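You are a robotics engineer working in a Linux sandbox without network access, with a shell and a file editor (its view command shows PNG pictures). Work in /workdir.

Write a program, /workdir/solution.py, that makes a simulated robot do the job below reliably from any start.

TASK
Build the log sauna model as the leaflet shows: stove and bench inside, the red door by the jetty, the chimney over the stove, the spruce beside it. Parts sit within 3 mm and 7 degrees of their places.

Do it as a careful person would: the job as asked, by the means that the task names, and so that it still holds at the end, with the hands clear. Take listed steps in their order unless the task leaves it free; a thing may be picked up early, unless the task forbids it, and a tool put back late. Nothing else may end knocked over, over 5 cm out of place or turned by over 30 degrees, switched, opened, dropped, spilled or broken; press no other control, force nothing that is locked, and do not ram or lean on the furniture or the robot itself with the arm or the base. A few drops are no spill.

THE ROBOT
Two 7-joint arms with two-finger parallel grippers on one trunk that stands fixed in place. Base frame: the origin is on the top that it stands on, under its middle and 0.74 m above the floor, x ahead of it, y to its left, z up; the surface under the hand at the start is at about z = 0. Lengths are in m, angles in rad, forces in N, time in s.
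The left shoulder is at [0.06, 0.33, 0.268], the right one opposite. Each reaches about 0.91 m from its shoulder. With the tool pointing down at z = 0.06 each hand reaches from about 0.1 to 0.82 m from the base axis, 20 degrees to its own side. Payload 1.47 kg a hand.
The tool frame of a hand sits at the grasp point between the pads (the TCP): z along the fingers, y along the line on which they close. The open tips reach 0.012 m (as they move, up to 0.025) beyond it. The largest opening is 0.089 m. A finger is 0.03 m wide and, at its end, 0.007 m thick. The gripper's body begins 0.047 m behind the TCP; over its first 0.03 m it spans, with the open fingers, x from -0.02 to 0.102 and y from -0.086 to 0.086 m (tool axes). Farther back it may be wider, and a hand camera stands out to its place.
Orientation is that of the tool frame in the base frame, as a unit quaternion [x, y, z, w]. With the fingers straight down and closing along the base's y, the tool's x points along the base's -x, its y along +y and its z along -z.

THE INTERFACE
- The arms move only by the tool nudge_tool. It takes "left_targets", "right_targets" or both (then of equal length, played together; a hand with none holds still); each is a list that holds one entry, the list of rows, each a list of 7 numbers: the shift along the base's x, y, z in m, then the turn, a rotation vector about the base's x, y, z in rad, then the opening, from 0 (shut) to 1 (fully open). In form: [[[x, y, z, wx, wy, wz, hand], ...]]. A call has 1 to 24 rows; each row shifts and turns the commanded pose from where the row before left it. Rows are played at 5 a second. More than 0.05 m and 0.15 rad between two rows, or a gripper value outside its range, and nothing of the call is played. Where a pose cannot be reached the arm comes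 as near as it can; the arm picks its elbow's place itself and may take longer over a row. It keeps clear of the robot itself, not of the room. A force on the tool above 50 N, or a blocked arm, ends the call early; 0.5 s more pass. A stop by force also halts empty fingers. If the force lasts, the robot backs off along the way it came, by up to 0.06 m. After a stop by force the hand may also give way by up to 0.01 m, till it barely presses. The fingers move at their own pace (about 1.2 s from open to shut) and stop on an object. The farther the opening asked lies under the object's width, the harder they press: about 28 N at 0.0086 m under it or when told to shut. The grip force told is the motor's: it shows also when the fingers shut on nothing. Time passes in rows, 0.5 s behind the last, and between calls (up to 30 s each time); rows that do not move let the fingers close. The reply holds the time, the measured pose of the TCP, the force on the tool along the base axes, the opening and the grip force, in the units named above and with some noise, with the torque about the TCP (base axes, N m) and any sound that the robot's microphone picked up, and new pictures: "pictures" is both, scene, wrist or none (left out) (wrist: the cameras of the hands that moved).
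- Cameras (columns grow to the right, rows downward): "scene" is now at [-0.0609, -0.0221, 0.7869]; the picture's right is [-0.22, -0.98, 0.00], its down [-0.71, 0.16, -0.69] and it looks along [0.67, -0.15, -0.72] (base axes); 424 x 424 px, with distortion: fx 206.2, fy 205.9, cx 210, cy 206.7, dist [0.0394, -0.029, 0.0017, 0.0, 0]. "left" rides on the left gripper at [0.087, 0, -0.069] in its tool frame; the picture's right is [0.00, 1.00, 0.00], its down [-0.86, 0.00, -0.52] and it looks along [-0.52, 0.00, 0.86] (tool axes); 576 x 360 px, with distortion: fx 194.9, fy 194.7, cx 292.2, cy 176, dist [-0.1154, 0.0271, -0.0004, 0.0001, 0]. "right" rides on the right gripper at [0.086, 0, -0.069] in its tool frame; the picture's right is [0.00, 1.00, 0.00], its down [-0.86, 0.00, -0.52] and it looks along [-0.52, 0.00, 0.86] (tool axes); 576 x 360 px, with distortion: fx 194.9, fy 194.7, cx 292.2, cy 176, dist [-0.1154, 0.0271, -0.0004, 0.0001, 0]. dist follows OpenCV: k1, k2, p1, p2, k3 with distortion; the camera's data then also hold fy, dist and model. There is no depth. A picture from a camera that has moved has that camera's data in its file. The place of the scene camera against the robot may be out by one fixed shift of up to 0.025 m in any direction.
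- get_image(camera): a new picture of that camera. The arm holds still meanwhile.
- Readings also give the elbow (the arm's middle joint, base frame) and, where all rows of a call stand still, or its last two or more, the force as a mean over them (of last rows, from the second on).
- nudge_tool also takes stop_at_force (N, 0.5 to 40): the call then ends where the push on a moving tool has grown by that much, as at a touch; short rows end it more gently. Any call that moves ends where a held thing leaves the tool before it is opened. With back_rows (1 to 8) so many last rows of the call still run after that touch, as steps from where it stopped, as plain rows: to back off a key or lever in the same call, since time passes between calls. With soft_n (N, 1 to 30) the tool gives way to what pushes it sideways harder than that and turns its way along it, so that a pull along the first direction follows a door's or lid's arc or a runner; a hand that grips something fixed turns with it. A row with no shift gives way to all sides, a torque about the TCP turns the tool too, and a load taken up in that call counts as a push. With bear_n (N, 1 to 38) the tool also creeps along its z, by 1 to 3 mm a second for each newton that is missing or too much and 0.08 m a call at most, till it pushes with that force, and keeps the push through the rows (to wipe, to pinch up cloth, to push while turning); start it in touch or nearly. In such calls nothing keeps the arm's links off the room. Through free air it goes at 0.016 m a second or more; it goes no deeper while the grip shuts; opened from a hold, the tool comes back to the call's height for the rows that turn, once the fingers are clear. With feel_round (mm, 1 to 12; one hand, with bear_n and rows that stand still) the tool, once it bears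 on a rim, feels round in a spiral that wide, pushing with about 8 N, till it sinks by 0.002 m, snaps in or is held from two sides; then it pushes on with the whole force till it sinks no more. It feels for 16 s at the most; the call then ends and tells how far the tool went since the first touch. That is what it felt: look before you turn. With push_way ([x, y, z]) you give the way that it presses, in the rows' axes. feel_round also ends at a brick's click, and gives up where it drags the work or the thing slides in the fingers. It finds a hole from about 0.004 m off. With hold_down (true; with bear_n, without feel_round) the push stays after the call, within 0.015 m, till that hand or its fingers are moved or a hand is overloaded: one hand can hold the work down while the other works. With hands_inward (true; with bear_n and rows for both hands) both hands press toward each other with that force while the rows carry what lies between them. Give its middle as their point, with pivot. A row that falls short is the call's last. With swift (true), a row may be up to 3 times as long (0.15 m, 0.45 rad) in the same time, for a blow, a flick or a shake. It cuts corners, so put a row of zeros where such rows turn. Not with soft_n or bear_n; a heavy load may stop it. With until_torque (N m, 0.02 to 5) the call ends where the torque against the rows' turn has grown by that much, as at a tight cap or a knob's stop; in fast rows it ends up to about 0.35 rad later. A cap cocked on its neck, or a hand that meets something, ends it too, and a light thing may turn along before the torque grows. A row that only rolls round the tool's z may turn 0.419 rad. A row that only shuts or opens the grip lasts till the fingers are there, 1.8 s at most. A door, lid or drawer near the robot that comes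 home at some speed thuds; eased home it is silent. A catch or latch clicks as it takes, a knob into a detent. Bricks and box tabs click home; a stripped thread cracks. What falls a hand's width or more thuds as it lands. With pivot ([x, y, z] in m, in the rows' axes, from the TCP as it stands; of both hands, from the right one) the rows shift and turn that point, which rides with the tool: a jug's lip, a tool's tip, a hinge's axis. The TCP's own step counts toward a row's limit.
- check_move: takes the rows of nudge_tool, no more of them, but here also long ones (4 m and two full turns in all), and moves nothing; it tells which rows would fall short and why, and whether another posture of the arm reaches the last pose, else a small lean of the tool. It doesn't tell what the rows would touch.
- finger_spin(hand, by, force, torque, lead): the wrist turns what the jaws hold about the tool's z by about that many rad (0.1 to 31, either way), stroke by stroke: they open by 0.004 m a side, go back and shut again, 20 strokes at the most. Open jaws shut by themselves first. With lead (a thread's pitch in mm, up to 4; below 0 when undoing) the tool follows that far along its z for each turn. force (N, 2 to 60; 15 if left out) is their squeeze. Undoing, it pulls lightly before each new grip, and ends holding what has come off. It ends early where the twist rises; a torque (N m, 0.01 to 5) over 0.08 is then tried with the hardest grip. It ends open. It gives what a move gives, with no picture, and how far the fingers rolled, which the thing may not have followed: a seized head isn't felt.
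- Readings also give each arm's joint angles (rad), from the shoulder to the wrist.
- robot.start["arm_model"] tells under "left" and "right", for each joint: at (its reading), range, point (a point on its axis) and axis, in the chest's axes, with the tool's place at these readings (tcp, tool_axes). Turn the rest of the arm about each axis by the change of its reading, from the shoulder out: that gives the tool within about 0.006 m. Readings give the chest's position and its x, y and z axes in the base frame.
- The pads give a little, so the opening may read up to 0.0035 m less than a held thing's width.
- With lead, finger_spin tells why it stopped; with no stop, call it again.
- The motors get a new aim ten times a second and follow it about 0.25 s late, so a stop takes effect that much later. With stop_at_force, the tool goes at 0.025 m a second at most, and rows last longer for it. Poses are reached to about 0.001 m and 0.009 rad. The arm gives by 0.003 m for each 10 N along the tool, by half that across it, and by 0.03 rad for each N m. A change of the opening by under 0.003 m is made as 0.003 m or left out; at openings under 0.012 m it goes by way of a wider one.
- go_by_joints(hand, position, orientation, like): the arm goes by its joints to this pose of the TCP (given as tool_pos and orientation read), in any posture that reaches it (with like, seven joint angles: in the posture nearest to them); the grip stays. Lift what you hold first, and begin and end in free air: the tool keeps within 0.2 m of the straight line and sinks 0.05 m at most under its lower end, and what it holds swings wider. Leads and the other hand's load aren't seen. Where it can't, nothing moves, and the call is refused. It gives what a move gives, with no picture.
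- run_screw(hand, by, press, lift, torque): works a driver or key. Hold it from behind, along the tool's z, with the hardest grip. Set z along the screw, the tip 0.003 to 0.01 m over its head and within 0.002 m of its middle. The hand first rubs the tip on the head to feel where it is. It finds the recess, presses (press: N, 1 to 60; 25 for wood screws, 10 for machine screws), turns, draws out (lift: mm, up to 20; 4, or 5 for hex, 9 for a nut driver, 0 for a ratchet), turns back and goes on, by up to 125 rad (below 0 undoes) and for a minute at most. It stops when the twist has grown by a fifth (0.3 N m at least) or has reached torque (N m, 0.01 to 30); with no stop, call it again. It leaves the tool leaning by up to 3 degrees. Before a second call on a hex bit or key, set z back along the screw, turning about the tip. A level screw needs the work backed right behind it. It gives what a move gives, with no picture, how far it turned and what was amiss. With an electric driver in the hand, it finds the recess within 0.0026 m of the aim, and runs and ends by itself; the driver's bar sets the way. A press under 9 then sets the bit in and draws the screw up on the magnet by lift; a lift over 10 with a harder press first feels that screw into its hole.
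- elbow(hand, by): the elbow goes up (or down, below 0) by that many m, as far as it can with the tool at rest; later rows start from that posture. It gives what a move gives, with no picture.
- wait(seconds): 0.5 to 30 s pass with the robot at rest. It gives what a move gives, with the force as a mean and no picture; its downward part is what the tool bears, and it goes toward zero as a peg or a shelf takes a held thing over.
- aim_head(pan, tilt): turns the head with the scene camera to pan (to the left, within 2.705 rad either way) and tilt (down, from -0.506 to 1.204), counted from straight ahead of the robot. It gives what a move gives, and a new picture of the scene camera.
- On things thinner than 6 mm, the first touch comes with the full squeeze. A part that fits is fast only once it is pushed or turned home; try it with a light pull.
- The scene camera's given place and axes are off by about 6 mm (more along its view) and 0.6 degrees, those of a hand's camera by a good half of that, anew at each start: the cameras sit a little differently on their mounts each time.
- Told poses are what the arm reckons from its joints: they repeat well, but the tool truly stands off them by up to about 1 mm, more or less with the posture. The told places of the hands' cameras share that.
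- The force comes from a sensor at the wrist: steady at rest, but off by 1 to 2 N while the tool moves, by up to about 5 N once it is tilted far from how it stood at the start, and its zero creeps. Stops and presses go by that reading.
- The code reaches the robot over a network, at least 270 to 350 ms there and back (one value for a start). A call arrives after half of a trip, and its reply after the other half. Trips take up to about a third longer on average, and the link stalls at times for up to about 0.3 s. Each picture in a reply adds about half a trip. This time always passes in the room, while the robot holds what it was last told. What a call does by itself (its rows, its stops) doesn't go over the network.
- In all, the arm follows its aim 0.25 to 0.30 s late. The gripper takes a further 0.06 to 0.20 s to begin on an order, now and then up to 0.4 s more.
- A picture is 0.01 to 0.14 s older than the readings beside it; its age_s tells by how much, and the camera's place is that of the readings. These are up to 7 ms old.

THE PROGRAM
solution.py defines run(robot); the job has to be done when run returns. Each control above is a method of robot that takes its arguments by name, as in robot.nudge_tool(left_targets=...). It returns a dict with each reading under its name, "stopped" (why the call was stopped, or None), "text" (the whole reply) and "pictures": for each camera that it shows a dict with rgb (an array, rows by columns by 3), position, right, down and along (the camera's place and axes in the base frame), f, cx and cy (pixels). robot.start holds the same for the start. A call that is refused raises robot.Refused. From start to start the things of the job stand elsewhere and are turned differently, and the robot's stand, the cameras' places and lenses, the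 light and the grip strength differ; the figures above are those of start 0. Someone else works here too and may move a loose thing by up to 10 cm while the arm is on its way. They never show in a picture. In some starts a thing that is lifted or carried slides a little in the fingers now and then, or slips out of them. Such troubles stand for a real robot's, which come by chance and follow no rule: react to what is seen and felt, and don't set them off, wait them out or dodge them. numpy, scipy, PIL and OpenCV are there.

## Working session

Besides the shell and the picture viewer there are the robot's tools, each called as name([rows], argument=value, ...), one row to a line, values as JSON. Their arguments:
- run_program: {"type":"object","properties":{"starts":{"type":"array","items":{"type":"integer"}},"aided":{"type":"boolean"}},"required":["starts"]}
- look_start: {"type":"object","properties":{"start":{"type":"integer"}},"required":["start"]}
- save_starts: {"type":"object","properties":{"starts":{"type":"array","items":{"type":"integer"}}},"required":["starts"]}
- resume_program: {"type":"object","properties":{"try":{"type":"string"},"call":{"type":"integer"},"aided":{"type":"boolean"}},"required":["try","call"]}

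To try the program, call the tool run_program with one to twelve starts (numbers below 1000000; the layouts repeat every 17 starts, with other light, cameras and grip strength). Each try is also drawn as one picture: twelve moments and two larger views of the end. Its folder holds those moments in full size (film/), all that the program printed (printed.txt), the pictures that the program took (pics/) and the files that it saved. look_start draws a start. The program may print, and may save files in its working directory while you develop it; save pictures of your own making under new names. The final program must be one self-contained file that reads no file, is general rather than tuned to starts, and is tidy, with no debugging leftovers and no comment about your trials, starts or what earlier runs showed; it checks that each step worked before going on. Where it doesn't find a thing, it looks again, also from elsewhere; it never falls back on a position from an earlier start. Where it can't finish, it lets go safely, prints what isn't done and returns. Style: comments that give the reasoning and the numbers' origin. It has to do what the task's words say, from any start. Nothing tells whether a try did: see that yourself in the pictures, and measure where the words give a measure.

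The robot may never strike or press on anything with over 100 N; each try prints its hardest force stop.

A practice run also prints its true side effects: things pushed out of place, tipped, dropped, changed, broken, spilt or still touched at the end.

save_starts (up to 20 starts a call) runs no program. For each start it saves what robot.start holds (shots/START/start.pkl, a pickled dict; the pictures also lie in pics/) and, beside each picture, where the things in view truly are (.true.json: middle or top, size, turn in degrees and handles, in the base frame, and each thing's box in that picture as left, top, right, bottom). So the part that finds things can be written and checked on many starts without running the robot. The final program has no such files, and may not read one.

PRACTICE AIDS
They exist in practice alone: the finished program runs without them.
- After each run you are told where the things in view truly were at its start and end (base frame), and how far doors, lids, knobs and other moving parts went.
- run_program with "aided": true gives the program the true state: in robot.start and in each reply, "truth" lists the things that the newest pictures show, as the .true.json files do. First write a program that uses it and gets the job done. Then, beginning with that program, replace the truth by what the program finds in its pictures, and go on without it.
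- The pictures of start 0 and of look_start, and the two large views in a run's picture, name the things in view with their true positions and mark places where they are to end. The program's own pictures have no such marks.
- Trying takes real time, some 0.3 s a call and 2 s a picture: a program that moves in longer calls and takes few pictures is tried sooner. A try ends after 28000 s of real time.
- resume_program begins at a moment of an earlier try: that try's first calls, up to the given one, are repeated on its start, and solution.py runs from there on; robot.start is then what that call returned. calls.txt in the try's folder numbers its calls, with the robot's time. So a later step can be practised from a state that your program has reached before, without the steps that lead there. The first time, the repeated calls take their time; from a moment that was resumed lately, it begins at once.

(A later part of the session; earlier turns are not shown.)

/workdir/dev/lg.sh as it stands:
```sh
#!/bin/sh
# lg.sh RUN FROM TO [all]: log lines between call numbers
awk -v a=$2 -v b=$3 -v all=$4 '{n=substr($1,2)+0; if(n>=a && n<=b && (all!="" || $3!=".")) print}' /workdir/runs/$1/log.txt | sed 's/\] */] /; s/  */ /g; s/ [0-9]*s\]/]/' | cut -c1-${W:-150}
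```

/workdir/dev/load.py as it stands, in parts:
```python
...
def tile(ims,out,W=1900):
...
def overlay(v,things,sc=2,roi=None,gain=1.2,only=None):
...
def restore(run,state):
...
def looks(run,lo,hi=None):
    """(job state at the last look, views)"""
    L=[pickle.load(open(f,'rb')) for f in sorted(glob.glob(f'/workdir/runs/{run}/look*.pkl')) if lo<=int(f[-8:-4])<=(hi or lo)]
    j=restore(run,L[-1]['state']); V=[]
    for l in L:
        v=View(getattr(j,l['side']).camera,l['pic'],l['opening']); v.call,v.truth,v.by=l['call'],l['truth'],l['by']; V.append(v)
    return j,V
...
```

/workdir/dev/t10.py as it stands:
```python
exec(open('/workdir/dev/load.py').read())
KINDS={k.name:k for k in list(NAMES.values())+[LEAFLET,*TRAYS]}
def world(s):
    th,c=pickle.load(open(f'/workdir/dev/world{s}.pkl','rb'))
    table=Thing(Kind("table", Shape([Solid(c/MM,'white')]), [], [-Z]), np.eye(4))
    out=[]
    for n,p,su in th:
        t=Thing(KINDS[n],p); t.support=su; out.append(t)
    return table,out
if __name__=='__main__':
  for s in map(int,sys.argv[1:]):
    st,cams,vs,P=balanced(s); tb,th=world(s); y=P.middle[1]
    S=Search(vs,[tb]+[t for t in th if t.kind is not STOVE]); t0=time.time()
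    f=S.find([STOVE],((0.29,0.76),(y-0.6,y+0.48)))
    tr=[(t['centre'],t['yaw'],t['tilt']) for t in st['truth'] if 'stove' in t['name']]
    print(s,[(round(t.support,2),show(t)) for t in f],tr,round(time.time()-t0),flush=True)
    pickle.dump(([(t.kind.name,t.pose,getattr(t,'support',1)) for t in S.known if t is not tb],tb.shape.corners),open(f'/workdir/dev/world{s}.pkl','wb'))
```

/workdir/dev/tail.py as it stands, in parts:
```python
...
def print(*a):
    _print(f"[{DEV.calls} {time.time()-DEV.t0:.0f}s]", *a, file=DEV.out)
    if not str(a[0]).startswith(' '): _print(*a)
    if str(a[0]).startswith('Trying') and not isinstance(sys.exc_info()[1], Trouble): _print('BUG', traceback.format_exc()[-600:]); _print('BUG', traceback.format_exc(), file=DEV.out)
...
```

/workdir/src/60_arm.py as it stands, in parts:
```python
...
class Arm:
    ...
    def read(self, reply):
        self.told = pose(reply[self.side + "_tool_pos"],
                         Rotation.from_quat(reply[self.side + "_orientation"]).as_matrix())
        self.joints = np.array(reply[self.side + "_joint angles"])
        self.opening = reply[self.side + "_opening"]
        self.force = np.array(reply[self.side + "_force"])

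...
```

```bash
cd /workdir; f(){ W=190 dev/lg.sh $1 $2 $3 $4 | sed 's/  */ /g' | cut -c1-190; }; n=$(grep -m1 "slipped" runs/025_start50/log.txt | sed 's/^\[\([0-9]*\).*/\1/'); echo $n; f 025_start50 $((n-14)) $((n+3)) all; f 025_start50 $((n+3)) 600 | grep -v " way " | head -50; grep -E "refused leg|strayed|pushed" runs/025_*/log.txt | sed 's/  */ /g' | cut -c1-170
```

```text
131
[117] . r follow/travel t379 [ 681.3 -874.6 109.9] o88.9 [1.8 1. 1. ] 
[118] . r play/slide t381 [ 693.5 -884.7 82.6] o88.9 [1.8 1.1 1.2] 
[119] . r play/look t382 [ 693.8 -884.3 82.8] o88.9 [2. 1. 1.2] 
[119] confirm True stove [709, -887, 18] yaw 85 tilt 0 s0.65 [-0. 0. 0.5 -0. -0.3 -4.7] 0
[120] . r play/open_to t385 [ 693.8 -884.3 82.7] o35.9 [2. 1. 1.1] 
[121] . r play/slide t386 [ 694.7 -884.7 68.8] o35.9 [2.3 0.9 1.1] 
[122] . r play/slide t388 [ 694.5 -884.3 53.8] o35.9 [1.8 0.8 1.5] 
[123] . r play/slide t390 [ 694.7 -884.2 38.6] o35.9 [1.9 0.8 1.2] 
[124] . r play/open_to t392 [ 694.6 -884.5 37.7] o22.1 [1.9 1. 1.1] 
[125] . r play/slide t394 [ 694.3 -883.9 83.2] o22.1 [2.3 0.8 0.9] 
[126] . r play/look t395 [ 694.4 -883.9 83. ] o22.1 [1.9 0.9 1.3] 
[126] load 0.76 [-0. -0.2 0.2 -2.5 4. -3.5] 22.1
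[126] way r [-0.64 1.28 -0.44 0.83 1.76 0.8 -1.73] [ 0.22 0.07 0. 2.19 -1.09 1.32 2.23]
[127] . r play/slide t398 [ 683.4 -874.3 234.8] o22.1 [2. 0.8 0.9] 
[128] . r follow/travel t400 [ 687.9 -673. 175.1] o22.1 [1.6 0.5 1.2] 
[129] . r follow/travel t402 [ 617.9 -531.7 143. ] o22.1 [ 0.3 -0.1 0.4] 
[130] . r follow/travel t404 [ 538.4 -467.3 154.4] o22.1 [-1. -0.2 0.1] 
[131] . r follow/travel t407 [ 513.3 -442.3 206.6] o0.0 [-2. 0.1 -0.2] stopped (right hand): the held thing left the tool; the commanded pose is now the measured one ['heard: thud']
[131] Trying again, since the stove has slipped out of the fingers.
[131] == step 0 stove 1
[131] unload right stove True False
[131] find_near stove [ 511. -443. 0.]
[132] . r play/open_to t409 [ 513.4 -442.4 206.5] o88.9 [-1.8 0.2 -0.4] 
[132] way r [ 0.25 0.13 -0.13 2.1 -0.88 1.28 1.93] [-0.2 0.07 -0.1 2.19 0.01 0.88 -1.48]
[133] . r follow/travel t414 [ 502.3 -466.2 150.1] o88.9 [0.2 0.2 0.4] 
[134] . r play/look t415 [ 502.3 -466. 150.1] o88.9 [0. 0.2 0.6] 
[134] way r [-0.16 0.08 -0.14 2.19 0.02 0.88 -1.48] [-0.17 -0.16 -0.03 2.58 -0.05 0.42 2.2 ]
[138] examine bench [618, -772, 37] yaw 67 tilt 26 s0.25
[149] confirm False bench [618, -772, 37] yaw 67 tilt 26 s0.19 [0. 0. 0. 0. 0. 0.] 0
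[149] find_near bench [ 618. -772. 37.]
[154] sweep; missing 2 ['stove', 'bench']
[174] note find_missing bench [615, -772, 43] yaw 67 tilt 0 s0.28
[174] examine bench [615, -772, 43] yaw 67 tilt 0 s0.28
[183] confirm False bench [615, -772, 43] yaw 67 tilt 0 s0.17 [0. 0. 0. 0. 0. 0.] 0
[183] find_near bench [ 615. -772. 43.]
[187] sweep; missing 2 ['stove', 'bench']
[205] note find_missing bench [611, -780, 42] yaw 66 tilt 0 s0.29
[205] examine bench [611, -780, 42] yaw 66 tilt 0 s0.29
[217] confirm False bench [611, -780, 42] yaw 66 tilt 0 s0.15 [0. 0. 0. 0. 0. 0.] 0
[217] find_near bench [ 611. -780. 42.]
[226] plinth 0.94 [-0.3 -0.1 0. -0. -0. 0.7]
[226] == step 0 stove 1
[226] Trying again, since no stove is to be seen.
[226] == step 0 stove 2
[226] sweep; missing 2 ['stove', 'bench']
[245] note find_missing bench [613, -774, 40] yaw 150 tilt 90 s0.25
[245] examine bench [613, -774, 40] yaw 150 tilt 90 s0.25
[254] confirm False bench [613, -774, 40] yaw 150 tilt 90 s0.14 [0. 0. 0. 0. 0. 0.] 0
[254] find_near bench [ 613. -774. 40.]
[261] note find_near bench [617, -773, 38] yaw 64 tilt 28 s0.25
[261] examine bench [617, -773, 38] yaw 64 tilt 28 s0.25
[272] confirm False bench [617, -773, 38] yaw 64 tilt 28 s0.21 [0. 0. 0. 0. 0. 0.] 0
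[272] find_near bench [ 617. -773. 38.]
[277] sweep; missing 2 ['stove', 'bench']
[295] note find_missing bench [612, -776, 37] yaw -107 tilt 81 s0.32
[295] examine bench [612, -776, 37] yaw -107 tilt 81 s0.32
[307] confirm False bench [612, -776, 37] yaw -107 tilt 81 s0.16 [0. 0. 0. 0. 0. 0.] 0
[307] find_near bench [ 612. -776. 37.]
[314] Trying again, since no stove is to be seen.
[314] == step 0 stove 3
[319] sweep; missing 2 ['stove', 'bench']
[337] table [464, -319, 0] yaw 0 tilt 0 s0.00 0
[337] leaflet [195, -713, 130] yaw -12 tilt 0 s0.44 0
[337] narrow tray [531, -214, 4] yaw -0 tilt 0 s0.62 0
[337] wide tray [532, -767, 4] yaw -0 tilt 0 s0.44 0
[337] plinth [538, -455, 15] yaw 96 tilt 0 s0.00 0
[337] roof [390, -868, 35] yaw 160 tilt 4 s0.42 0
[337] long log [624, -216, 18] yaw 90 tilt 0 s0.78 -0.74
[337] long log [536, -216, 19] yaw 90 tilt 0 s0.75 -0.68
[337] long log [449, -216, 19] yaw 90 tilt 0 s0.72 -0.51
[337] door log [580, -216, 19] yaw 90 tilt 0 s0.66 0.66
[337] door log [492, -216, 18] yaw 90 tilt 1 s0.63 0.54
[337] long log [605, -697, 18] yaw 90 tilt 0 s0.58 -0.67
[337] gable [468, -677, 30] yaw -90 tilt 0 s0.77 0
[337] short log [513, -677, 18] yaw 90 tilt 0 s0.73 0
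[337] short log [693, -717, 16] yaw 119 tilt 13 s0.73 0
[337] short log [560, -677, 18] yaw 90 tilt 1 s0.66 0
runs/025_start44/log.txt:[167 562s] refused leg [-0.47 0.94 -0.26 0.93 -0.25 0.98 -2.1 ] [-0.41 0.88 -0.24 0.97 0.11 1.28 -0.81]
runs/025_start44/log.txt:[168 564s] refused leg [-0.45 0.84 -0.26 1.03 -0.26 0.98 -2.09] [-0.41 0.82 -0.24 1.01 0.09 1.3 -0.8 ]
runs/025_start44/log.txt:[169 566s] refused leg [-0.45 0.83 -0.26 0.98 -0.26 1.04 -2.12] [-0.41 0.78 -0.24 1. 0.1 1.34 -0.81]
runs/025_start44/log.txt:[512 1462s] pushed -0.3 [ 0.4 -0.2 -0.3 0.7 0.1 -2.4] [ 0. -0.3 1. ]
runs/025_start59/log.txt:[124 458s] pushed 5.6 [-0.5 0.1 5.6 0.1 5.8 -3.7] [ 0.2 0.6 -1. ]
runs/025_start59/log.txt:[131 471s] pushed 7.6 [ 0.2 0.4 7.6 -1.7 2.9 -4.3] [-1.5 0.6 0.8]
runs/025_start59/log.txt:[502 1411s] pushed -0.2 [ 0.2 0.5 -0.2 1.9 -2.9 2.5] [0. 0.9 3.1]
```

```bash
cd /workdir && W=190 dev/lg.sh 025_start50 0 100 | sed 's/  */ /g' | cut -c1-130 | grep -v " way " | head -60; cat > dev/t9.py <<'EOF'
__name__='x'; exec(open('/workdir/dev/t10.py').read())
j,V=looks('025_start50',0,36); print([(v.call,v.by) for v in V])
j=restore('025_start50',int(sorted(glob.glob('/workdir/runs/025_start50/state*'))[1][-8:-4]))
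V=[v for v in V if v.by=='look_down'][-9:]
ims=[overlay(v,j.loose,1,None,1.2) for v in V]
tile(ims,'/workdir/v/a.png',1750)
EOF
OMP_NUM_THREADS=1 python3 dev/t9.py
```

```text
[0] == step 0 stove 0
[8] sweep; missing 17 ['stove', 'bench', 'long log']
[16] calibrated right [-1.724 2.353 -2.406 -1.415 7.089 3.188] plinth [538, -455, 15] yaw 96 tilt 0 s0.00
[34] table [464, -319, 0] yaw 0 tilt 0 s0.00 0
[34] leaflet [256, -491, 130] yaw -2 tilt 0 s0.38 0
[34] narrow tray [531, -214, 4] yaw -0 tilt 0 s0.65 0
[34] wide tray [533, -767, 4] yaw 0 tilt 0 s0.39 0
[34] plinth [538, -455, 15] yaw 96 tilt 0 s0.00 0
[34] roof [390, -868, 36] yaw 160 tilt 4 s0.39 0
[34] long log [624, -216, 18] yaw 90 tilt 0 s0.77 -0.68
[34] long log [536, -216, 18] yaw 90 tilt 0 s0.73 -0.67
[34] long log [449, -216, 18] yaw 90 tilt 0 s0.72 -0.53
[34] door log [580, -216, 18] yaw 90 tilt 0 s0.62 0.64
[34] door log [492, -216, 18] yaw 90 tilt 1 s0.60 0.52
[34] long log [605, -697, 18] yaw 90 tilt 0 s0.56 -0.65
[34] gable [468, -677, 31] yaw 90 tilt 0 s0.75 0
[34] short log [513, -677, 18] yaw 90 tilt 0 s0.74 0
[34] short log [693, -717, 16] yaw 119 tilt 11 s0.72 0
[34] short log [559, -677, 18] yaw 90 tilt 1 s0.69 0
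[34] gable [358, -690, 10] yaw 86 tilt 92 s0.57 0
[34] short log [669, -236, 18] yaw 90 tilt 0 s0.50 0
[34] bench [612, -772, 41] yaw -92 tilt 90 s0.32 0
[34] spruce [404, -175, 41] yaw -1 tilt 0 s0.47 0
[34] chimney [404, -261, 29] yaw 1 tilt 0 s0.69 0
[34] stove [709, -887, 17] yaw 85 tilt 0 s0.63 0
[34] examine roof [390, -868, 36] yaw 160 tilt 4 s0.39
[41] confirm True roof [390, -868, 34] yaw 160 tilt 4 s0.59 [-0.4 -0.4 -1.7 -2.1 0.9 -2.3] 0
[41] note examine roof [390, -868, 34] yaw 160 tilt 4 s0.59
[41] examine short log [669, -236, 18] yaw 90 tilt 0 s0.50
[53] confirm True short log [669, -236, 18] yaw 90 tilt 0 s0.46 [-0.5 0.4 0.2 -1. 0.5 -2.8] 0
[53] note examine short log [669, -236, 18] yaw 90 tilt 0 s0.49
[53] examine bench [612, -772, 41] yaw -92 tilt 90 s0.32
[65] confirm False bench [612, -772, 41] yaw -92 tilt 90 s0.13 [0. 0. 0. 0. 0. 0.] 0
[65] find_near bench [ 612. -772. 41.]
[69] note find_near bench [617, -773, 38] yaw 65 tilt 28 s0.26
[69] examine spruce [404, -175, 41] yaw -1 tilt 0 s0.47
[76] confirm True spruce [403, -176, 41] yaw 1 tilt 0 s0.42 [-0.2 -0.6 0.3 0.6 -1.4 36.9] 0
[76] note examine spruce [403, -176, 41] yaw 1 tilt 0 s0.42
[76] examine bench [617, -773, 38] yaw 65 tilt 28 s0.26
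[89] confirm False bench [617, -773, 38] yaw 65 tilt 28 s0.19 [0. 0. 0. 0. 0. 0.] 0
[89] find_near bench [ 617. -773. 38.]
[93] note find_near bench [618, -772, 37] yaw 67 tilt 26 s0.25
[97] leaflet leaflet [256, -492, 130] yaw -1 tilt 0 s0.38
[97] slide_leaflet to leaflet [208, -718, 130] yaw -10 tilt 0 s0.00
[(6, 'look_down'), (8, 'look_down'), (10, 'look_down'), (12, 'look_at'), (14, 'look_at'), (16, 'look_at'), (18, 'look_down'), (20, 'look_down'), (22, 'look_down'), (24, 'look_down'), (26, 'look_down'), (28, 'look_down'), (30, 'look_down'), (32, 'look_down'), (34, 'look_down')]
```

```bash
cd /workdir; ls; wc -l src/*.py
```

```text
__pycache__
dev
mk.sh
pics
runs
shots
solution.py
src
start0
tr.py
v
   208 src/10_geometry.py
   248 src/20_parts.py
   168 src/30_reach.py
   121 src/40_camera.py
   168 src/45_fit.py
   293 src/50_search.py
   337 src/55_plan.py
   210 src/60_arm.py
   276 src/70_workshop.py
   408 src/80_job.py
  2437 total
04:00 done: legs travel, room_to_robot, distrust, leaflet grip (camera down, flipped wrist), see_load/see_foot/see_plinth via best_fit, seats_near, text order, exception guard (dev prints BUG), MOST_SEARCHES
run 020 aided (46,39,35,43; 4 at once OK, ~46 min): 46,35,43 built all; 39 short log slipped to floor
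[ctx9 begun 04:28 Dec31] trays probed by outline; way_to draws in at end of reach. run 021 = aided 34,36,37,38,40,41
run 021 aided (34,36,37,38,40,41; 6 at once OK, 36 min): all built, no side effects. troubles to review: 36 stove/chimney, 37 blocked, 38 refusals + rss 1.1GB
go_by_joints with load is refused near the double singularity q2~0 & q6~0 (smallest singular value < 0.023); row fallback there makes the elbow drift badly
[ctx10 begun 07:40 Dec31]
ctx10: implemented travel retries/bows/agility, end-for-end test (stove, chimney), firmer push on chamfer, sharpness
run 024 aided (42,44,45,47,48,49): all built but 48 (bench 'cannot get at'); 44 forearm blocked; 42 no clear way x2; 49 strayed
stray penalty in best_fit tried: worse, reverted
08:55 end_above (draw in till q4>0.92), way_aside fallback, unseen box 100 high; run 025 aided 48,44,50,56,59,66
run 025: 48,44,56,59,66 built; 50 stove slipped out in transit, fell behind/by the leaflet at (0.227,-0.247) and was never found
```

```bash
cd /workdir; cat src/70_workshop.py
```

```text
# ---------------------------------------------------------------------------
# What lies where, and the looking that keeps this true
# ---------------------------------------------------------------------------

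STEPS = building_steps()
KIT = [kind for kind, _ in STEPS]
LOGS = (DOOR_LOG, LONG_LOG)         # alike but for the red patch
MOVED_AT_MOST = 0.13                # someone may move a thing by 0.1 m
SURE_SUPPORT = 0.4                  # true poses get more than this in close pictures


def obstacle(solid):
    return Thing(Kind("obstacle", Shape([solid])), np.eye(4))


def redness(log, views):
    """From 1 where the pictures show a door's patch on the log to -1 where they show wood there."""
    door, votes = Thing(DOOR_LOG, log.pose), [0.0] * 5
    for view in views:
        patch = np.isin(painted(view, door), np.flatnonzero(door.shape.colours == "red")) & view.open_pixels
        votes.extend((view.likeness("red") - view.likeness("wood"))[patch])
    return np.mean(votes)


class Workshop:
    def __init__(self, robot):
        self.arms = self.right, self.left = Arm(robot, "right"), Arm(robot, "left")
        self.plinth = None
        self.leaflet = None
        self.fixtures = []      # the table, the leaflet and the trays
        self.loose = []
        self.built = []         # these have .step, their number in STEPS, and .seat, their pose on the plinth
        self.unseen = []        # obstacles that stand for what has not been looked at
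        self.sweeps = 0
        self.troubles = 0       # met in the present step; the more, the more choices are left to chance
        self.surveyed = self.stock_taken = False

    @property
    def things(self):
        return self.fixtures + [self.plinth] * (self.plinth is not None) + self.built + self.loose

    def relief(self, *without):
        return Relief([thing for thing in self.things + self.unseen if thing not in without], floor=-0.02)

    def search(self, views, *without):
        """A search in these pictures that knows all the other things that they may show."""
        return Search(views, [thing for thing in self.things if thing not in without and any(
            length(thing.middle - view.pose[:3, 3]) < thing.shape.radius + 0.4 for view in views)])

    def go(self, arm, goal, like=None):
        """Take an arm to a pose, with the other one out of its way."""
        relief = self.relief()
        for other in self.arms:
            if other is not arm:
                other.park(relief)
        arm.travel(goal, relief, like)

    def look_down(self, arm, x, y, z, pitch):
        """A wide picture from about there, or from as near to it as the arm gets with ease."""
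        way = np.array([x, y]) - arm.chain.shoulder[:2]
        nearer, higher = (grid.ravel() for grid in np.meshgrid(np.arange(6) * 0.04, (0, 0.04, 0.08)))
        spots = arm.chain.shoulder[:2] + np.outer(min(length(way), 0.68) - nearer, unit(way))
        tools = hand_pose(np.c_[spots, z + higher], np.arctan2(way[1], way[0]) / 2, pitch)
        arm.open_for_looking()
        self.go(arm, tools[np.argmin(posture_costs(arm.chain, tools, self.relief()) + (nearer + higher) / 0.015)])
        view = arm.look()
        if arm.camera.white is None:
            arm.camera.balance(view)
        return view

    def look_at(self, point, distance, earlier=(), arm=None):
        """A picture of a point from about that far beyond the fingers, from another side than the earlier ones."""
        relief, choices = self.relief(), []
        yaw, lean, extra = (grid.ravel() for grid in np.meshgrid(np.arange(16) * np.pi / 8, (0, 0.3, 0.6, 0.9),
                                                                 (0, 0.03, 0.06, 0.1, 0.16, 0.25)))
        for viewer in [arm] if arm else self.arms:
            outward = unit((point - viewer.chain.shoulder) * [1, 1, 0])
            tools = (pose(point, turn(*np.outer(np.cross(outward, UP), lean))) @ hand_pose(np.zeros(3), yaw)
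                     @ pose(np.outer(distance + extra, -Z) - 0.025 * X))
            eyes = (tools @ CAMERA_MOUNT)[:, :3, 3]
            costs = posture_costs(viewer.chain, tools, relief) + extra / 0.04 + viewer.reluctance
            costs += np.random.default_rng(self.troubles).uniform(0, self.troubles, len(costs))
            for view in earlier:
                costs += 6 * np.exp(-(length(unit(eyes - point) - unit(view.pose[:3, 3] - point)) / 0.5) ** 2)
            sight = np.linspace(eyes, point + 0.04 * unit(eyes - point), 30, axis=1)
            costs[relief.headroom(sight, 4) < 0] += 5
            outline = np.vstack([viewer.outline(), *hand_points(FULL_OPENING)])
            costs[relief.headroom(apply(tools, outline), 12) < 0.025] = np.inf
            choices.append((costs.min(), viewer, tools[costs.argmin()]))
        cost, arm, tool = min(choices, key=lambda choice: choice[0])
        if np.isinf(cost):
            raise Trouble("no place to look from")
        if len(choices) > 1:
            self.calibrate(arm)
        arm.open_for_looking()
        self.go(arm, tool)
        return arm.look()

    def calibrate(self, arm):
        """Find how the camera sits on the hand, from pictures of the plinth taken from three sides and
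        from afar. That the plinth lies flat on the table fixes the rest."""
        if arm.calibrated:
            return
        views = [self.look_down(arm, 0.52, self.plinth.middle[1] + 0.6 * arm.chain.shoulder[1], 0.33, 0.15)]
        for _ in range(3):
            views.append(self.look_at(self.plinth.middle, 0.13, views[1:], arm))
        model = self.model()
        for reaches in ((12, 10, 8, 6, 4), (4, 3, 3, 2, 2, 1.5, 1.5)):
            agreed = refine({model: doubt(10, 0.001, 0.01, 3)}, views, self.fixtures + self.loose, arm.camera, reaches)
        arm.calibrated = agreed[model] > 0.5
        if not arm.calibrated:
            arm.camera.correction = np.eye(4)
            self.find_plinth()
            raise Trouble("the plinth was not where it had been seen")
        self.move_plinth(model.pose)

    def model(self):
        """The plinth with what is built on it, as one thing."""
        solids = [Solid(apply(part.seat, solid.corners) / MM, solid.colour)
                  for part in self.built for solid in part.shape.solids]
        return Thing(Kind("model", Shape(PLINTH.shape.solids + solids, 3 * MM)) if solids else PLINTH, self.plinth.pose)

    def move_plinth(self, place):
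        self.plinth.pose = place
        for part in self.built:
            part.pose = place @ part.seat

    def find_plinth(self):
        kind, views = self.model().kind if self.built else PLINTH, []
        holding = [arm for arm in self.arms if arm.load]
        for y in (-0.15, -0.42, -0.7, 0.15, 0.45):
            arm = holding[0] if holding else self.right if y < 0 else self.left
            views.append(self.look_down(arm, 0.52, y, 0.33, 0.15))
            found = Search(views).find([kind], ((0.35, 0.7), (-0.8, 0.6)), 0.3) if len(views) > 1 else []
            if found:
                self.plinth = Thing(PLINTH, found[0].pose)
                return self.move_plinth(found[0].pose)
        raise Trouble("the plinth is not to be seen")

    def sweep(self):
        """Overlapping pictures of the work area, each time from other places."""
        views, shift = [], (0.0, 0.06, -0.03, 0.03)[self.sweeps % 4]
        for k, y in enumerate(self.plinth.middle[1] + shift + np.arange(-0.5, 0.45, 0.115), self.sweeps):
            arm = self.right if y < 0.17 else self.left
            self.calibrate(arm)
            # In turn straight down on the far row, and back toward the leaflet's foot.
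            views.append(self.look_down(arm, *((0.45, y, 0.19, 0.0) if k % 2 else (0.56, y, 0.21, 0.4))))
        self.sweeps += 1
        return views

    def survey(self):
        """Find the plinth, then the large things, then the parts."""
        # Till they have been seen: a leaflet anywhere in front of the robot, and parts all over the table.
        any_leaflet = obstacle(prism([(160, 0), (160, 265), (195, 265), (350, 0)], -750, 450, "white", axis=1))
        self.unseen = [any_leaflet, obstacle(box(300, 800, -1100, 900, 0, 90, "white"))]
        self.find_plinth()
        views, y = self.sweep(), self.plinth.middle[1]
        search = Search(views, [self.plinth] + self.built)
        table = search.find_table(self.plinth.middle)
        leaflet = search.find([LEAFLET], ((0.15, 0.35), (y - 0.35, y + 0.25)))
        self.leaflet = leaflet[0] if leaflet else None
        trays = search.find([NARROW_TRAY], ((0.42, 0.65), (y, y + 0.45))) + search.find([WIDE_TRAY], ((0.42, 0.65), (y - 0.5, y)))
        for tray in trays:
            # Its rim is 4 mm wide, and the rim's one edge is easily taken for the other.
            starts = shifted(tray.pose, 4 * MM * np.array(list(itertools.product((0, -1, 1), (0, -1, 1), [0]))))
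            best_fit(tray, starts, doubt(2, 0.001, 0.001, 1), search.nearest_views(tray))
        self.fixtures, self.loose = [table] + leaflet + trays, []
        # Other things, up to 90 mm high, stand beyond the work area.
        self.unseen = [any_leaflet] * (not leaflet) + [obstacle(box(100, 850, y / MM + 560, 1000, 0, 100, "white"))]
        self.find_missing(views)
        self.surveyed, self.stock_taken = True, False

    def find_leaflet(self):
        middle = self.leaflet.middle
        views = [self.look_down(self.right, 0.47, middle[1] + aside, 0.22, 0.0) for aside in (0.15, -0.05)]
        found = self.search(views, self.leaflet).find([LEAFLET], around(middle, MOVED_AT_MOST))
        if not found:
            self.surveyed = False
            raise Trouble("the leaflet is not where it should be")
        self.leaflet.pose = found[0].pose

    def missing(self):
        """The kinds of the parts whose places are not known; all logs for the side walls count as long ones."""
        kinds = [LONG_LOG if kind in LOGS else kind for kind in KIT]
        for part in self.loose + self.built + [arm.load for arm in self.arms if arm.load]:
            kinds.remove(LONG_LOG if part.kind in LOGS else part.kind)
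        return kinds

    def find_missing(self, views):
        y = self.plinth.middle[1]
        search, area = self.search(views), ((0.27, 0.77), (y - 0.6, y + 0.5))
        # Large things first: a piece of a long log looks like a short one, and the roof's shadow like the stove.
        for group, least in (([ROOF], LEAST_SUPPORT), ([LONG_LOG], 0.5), ([LONG_LOG, GABLE, SHORT_LOG, BENCH], LEAST_SUPPORT),
                             ([SPRUCE], LEAST_SUPPORT), ([CHIMNEY], LEAST_SUPPORT), ([STOVE], LEAST_SUPPORT)):
            for part in search.find([kind for kind in self.missing() if kind in group], area, least):
                self.note(part, search.nearest_views(part))

    def tell_doors(self):
        """The reddest of the loose logs are the door's."""
        doors = KIT.count(DOOR_LOG) - sum(part.kind is DOOR_LOG for part in self.built)
        for log in sorted((part for part in self.loose if part.kind in LOGS), key=lambda log: -log.redness):
            log.kind = DOOR_LOG if doors > 0 and log.redness > -0.3 else LONG_LOG
            doors -= log.kind is DOOR_LOG

    def steps_open(self):
        return [step for step in range(len(STEPS)) if all(part.step != step for part in self.built)]

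    def seats_near(self, part):
        """The poses within 10 mm of a part in which it would fill a place on the plinth."""
        seats = [self.plinth.pose @ STEPS[step][1] @ part.kind.symmetries for step in self.steps_open() if KIT[step] is part.kind]
        middle = pose(part.shape.middle)
        return [seat for seat in itertools.chain(*seats) if np.less(gap(seat @ middle, part.pose @ middle), (0.01, 0.3)).all()]

    def confirm(self, part, views):
        """Fit a loose part to close pictures, and tell whether they bear it out."""
        before, seats = part.pose, self.seats_near(part)
        if seats:
            # Among its likes its colour tells nothing: 0.7 of its edges then count as SURE_SUPPORT does elsewhere.
            part.support = best_fit(part, [before, *seats], doubt(1, 0.5, 1, 2), views, self.things) - 0.3 * part.kind.sharpness
        else:
            search = self.search(views, part)
            part.pose = shifted(before, -np.clip(search.afloat(part), -2 * MM, 2 * MM) * UP)
            if part.kind in (STOVE, CHIMNEY) and abs(part.pose[2, 2]) < 0.3:
                turn_right_way_round(part, views, search.known)
            part.support = search.support(part)
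        if part.support < SURE_SUPPORT * part.kind.clarity:
            part.pose = before
            return False
        if part.kind in LOGS:
            part.redness = redness(part, views)
            self.tell_doors()
        return True

    def examine(self, part, views=()):
        """Settle a doubtful part by close pictures from three sides. If it is not there, look round about."""
        views, middle = list(views), part.middle
        part.examined += 1
        while len(views) < 3:
            views.append(self.look_at(middle, 0.06 + 0.4 * part.shape.radius, views))
        self.confirm(part, views)
        self.loose.remove(part)
        least = (SURE_SUPPORT - 0.1) * part.kind.clarity
        found = self.search(views).find([part.kind], around(middle, 0.025), least)
        best = max([part, *found], key=lambda thing: thing.support)
        if best.support < least:
            return self.find_near(part.kind, middle, views)
        best.examined = part.examined
        self.note(best, views)

    def find_near(self, kind, point, views=()):
        """Look for a part that has been moved from that point, or has fallen there."""
        views = list(views)
        for _ in range(max(2, 3 - len(views))):
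            views.append(self.look_at(point, 0.15, views[-2:]))
        for part in self.search(views).find([kind], around(point, MOVED_AT_MOST), (SURE_SUPPORT - 0.15) * kind.clarity):
            self.note(part, views)
        self.stock_taken = False

    def note(self, part, views):
        self.loose.append(part)
        if part.kind in LOGS:
            part.redness = redness(part, views)
            self.tell_doors()

    def take_stock(self):
        """Look again, also from elsewhere, till every part is known beyond doubt."""
        for sweeps_left in (2, 1, 0):
            for _ in range(2):
                for part in [part for part in self.loose if part.support < GOOD_SUPPORT and not part.examined]:
                    self.examine(part)
            if not (self.missing() and sweeps_left):
                break
            self.find_missing(self.sweep())
        self.stock_taken = True
```

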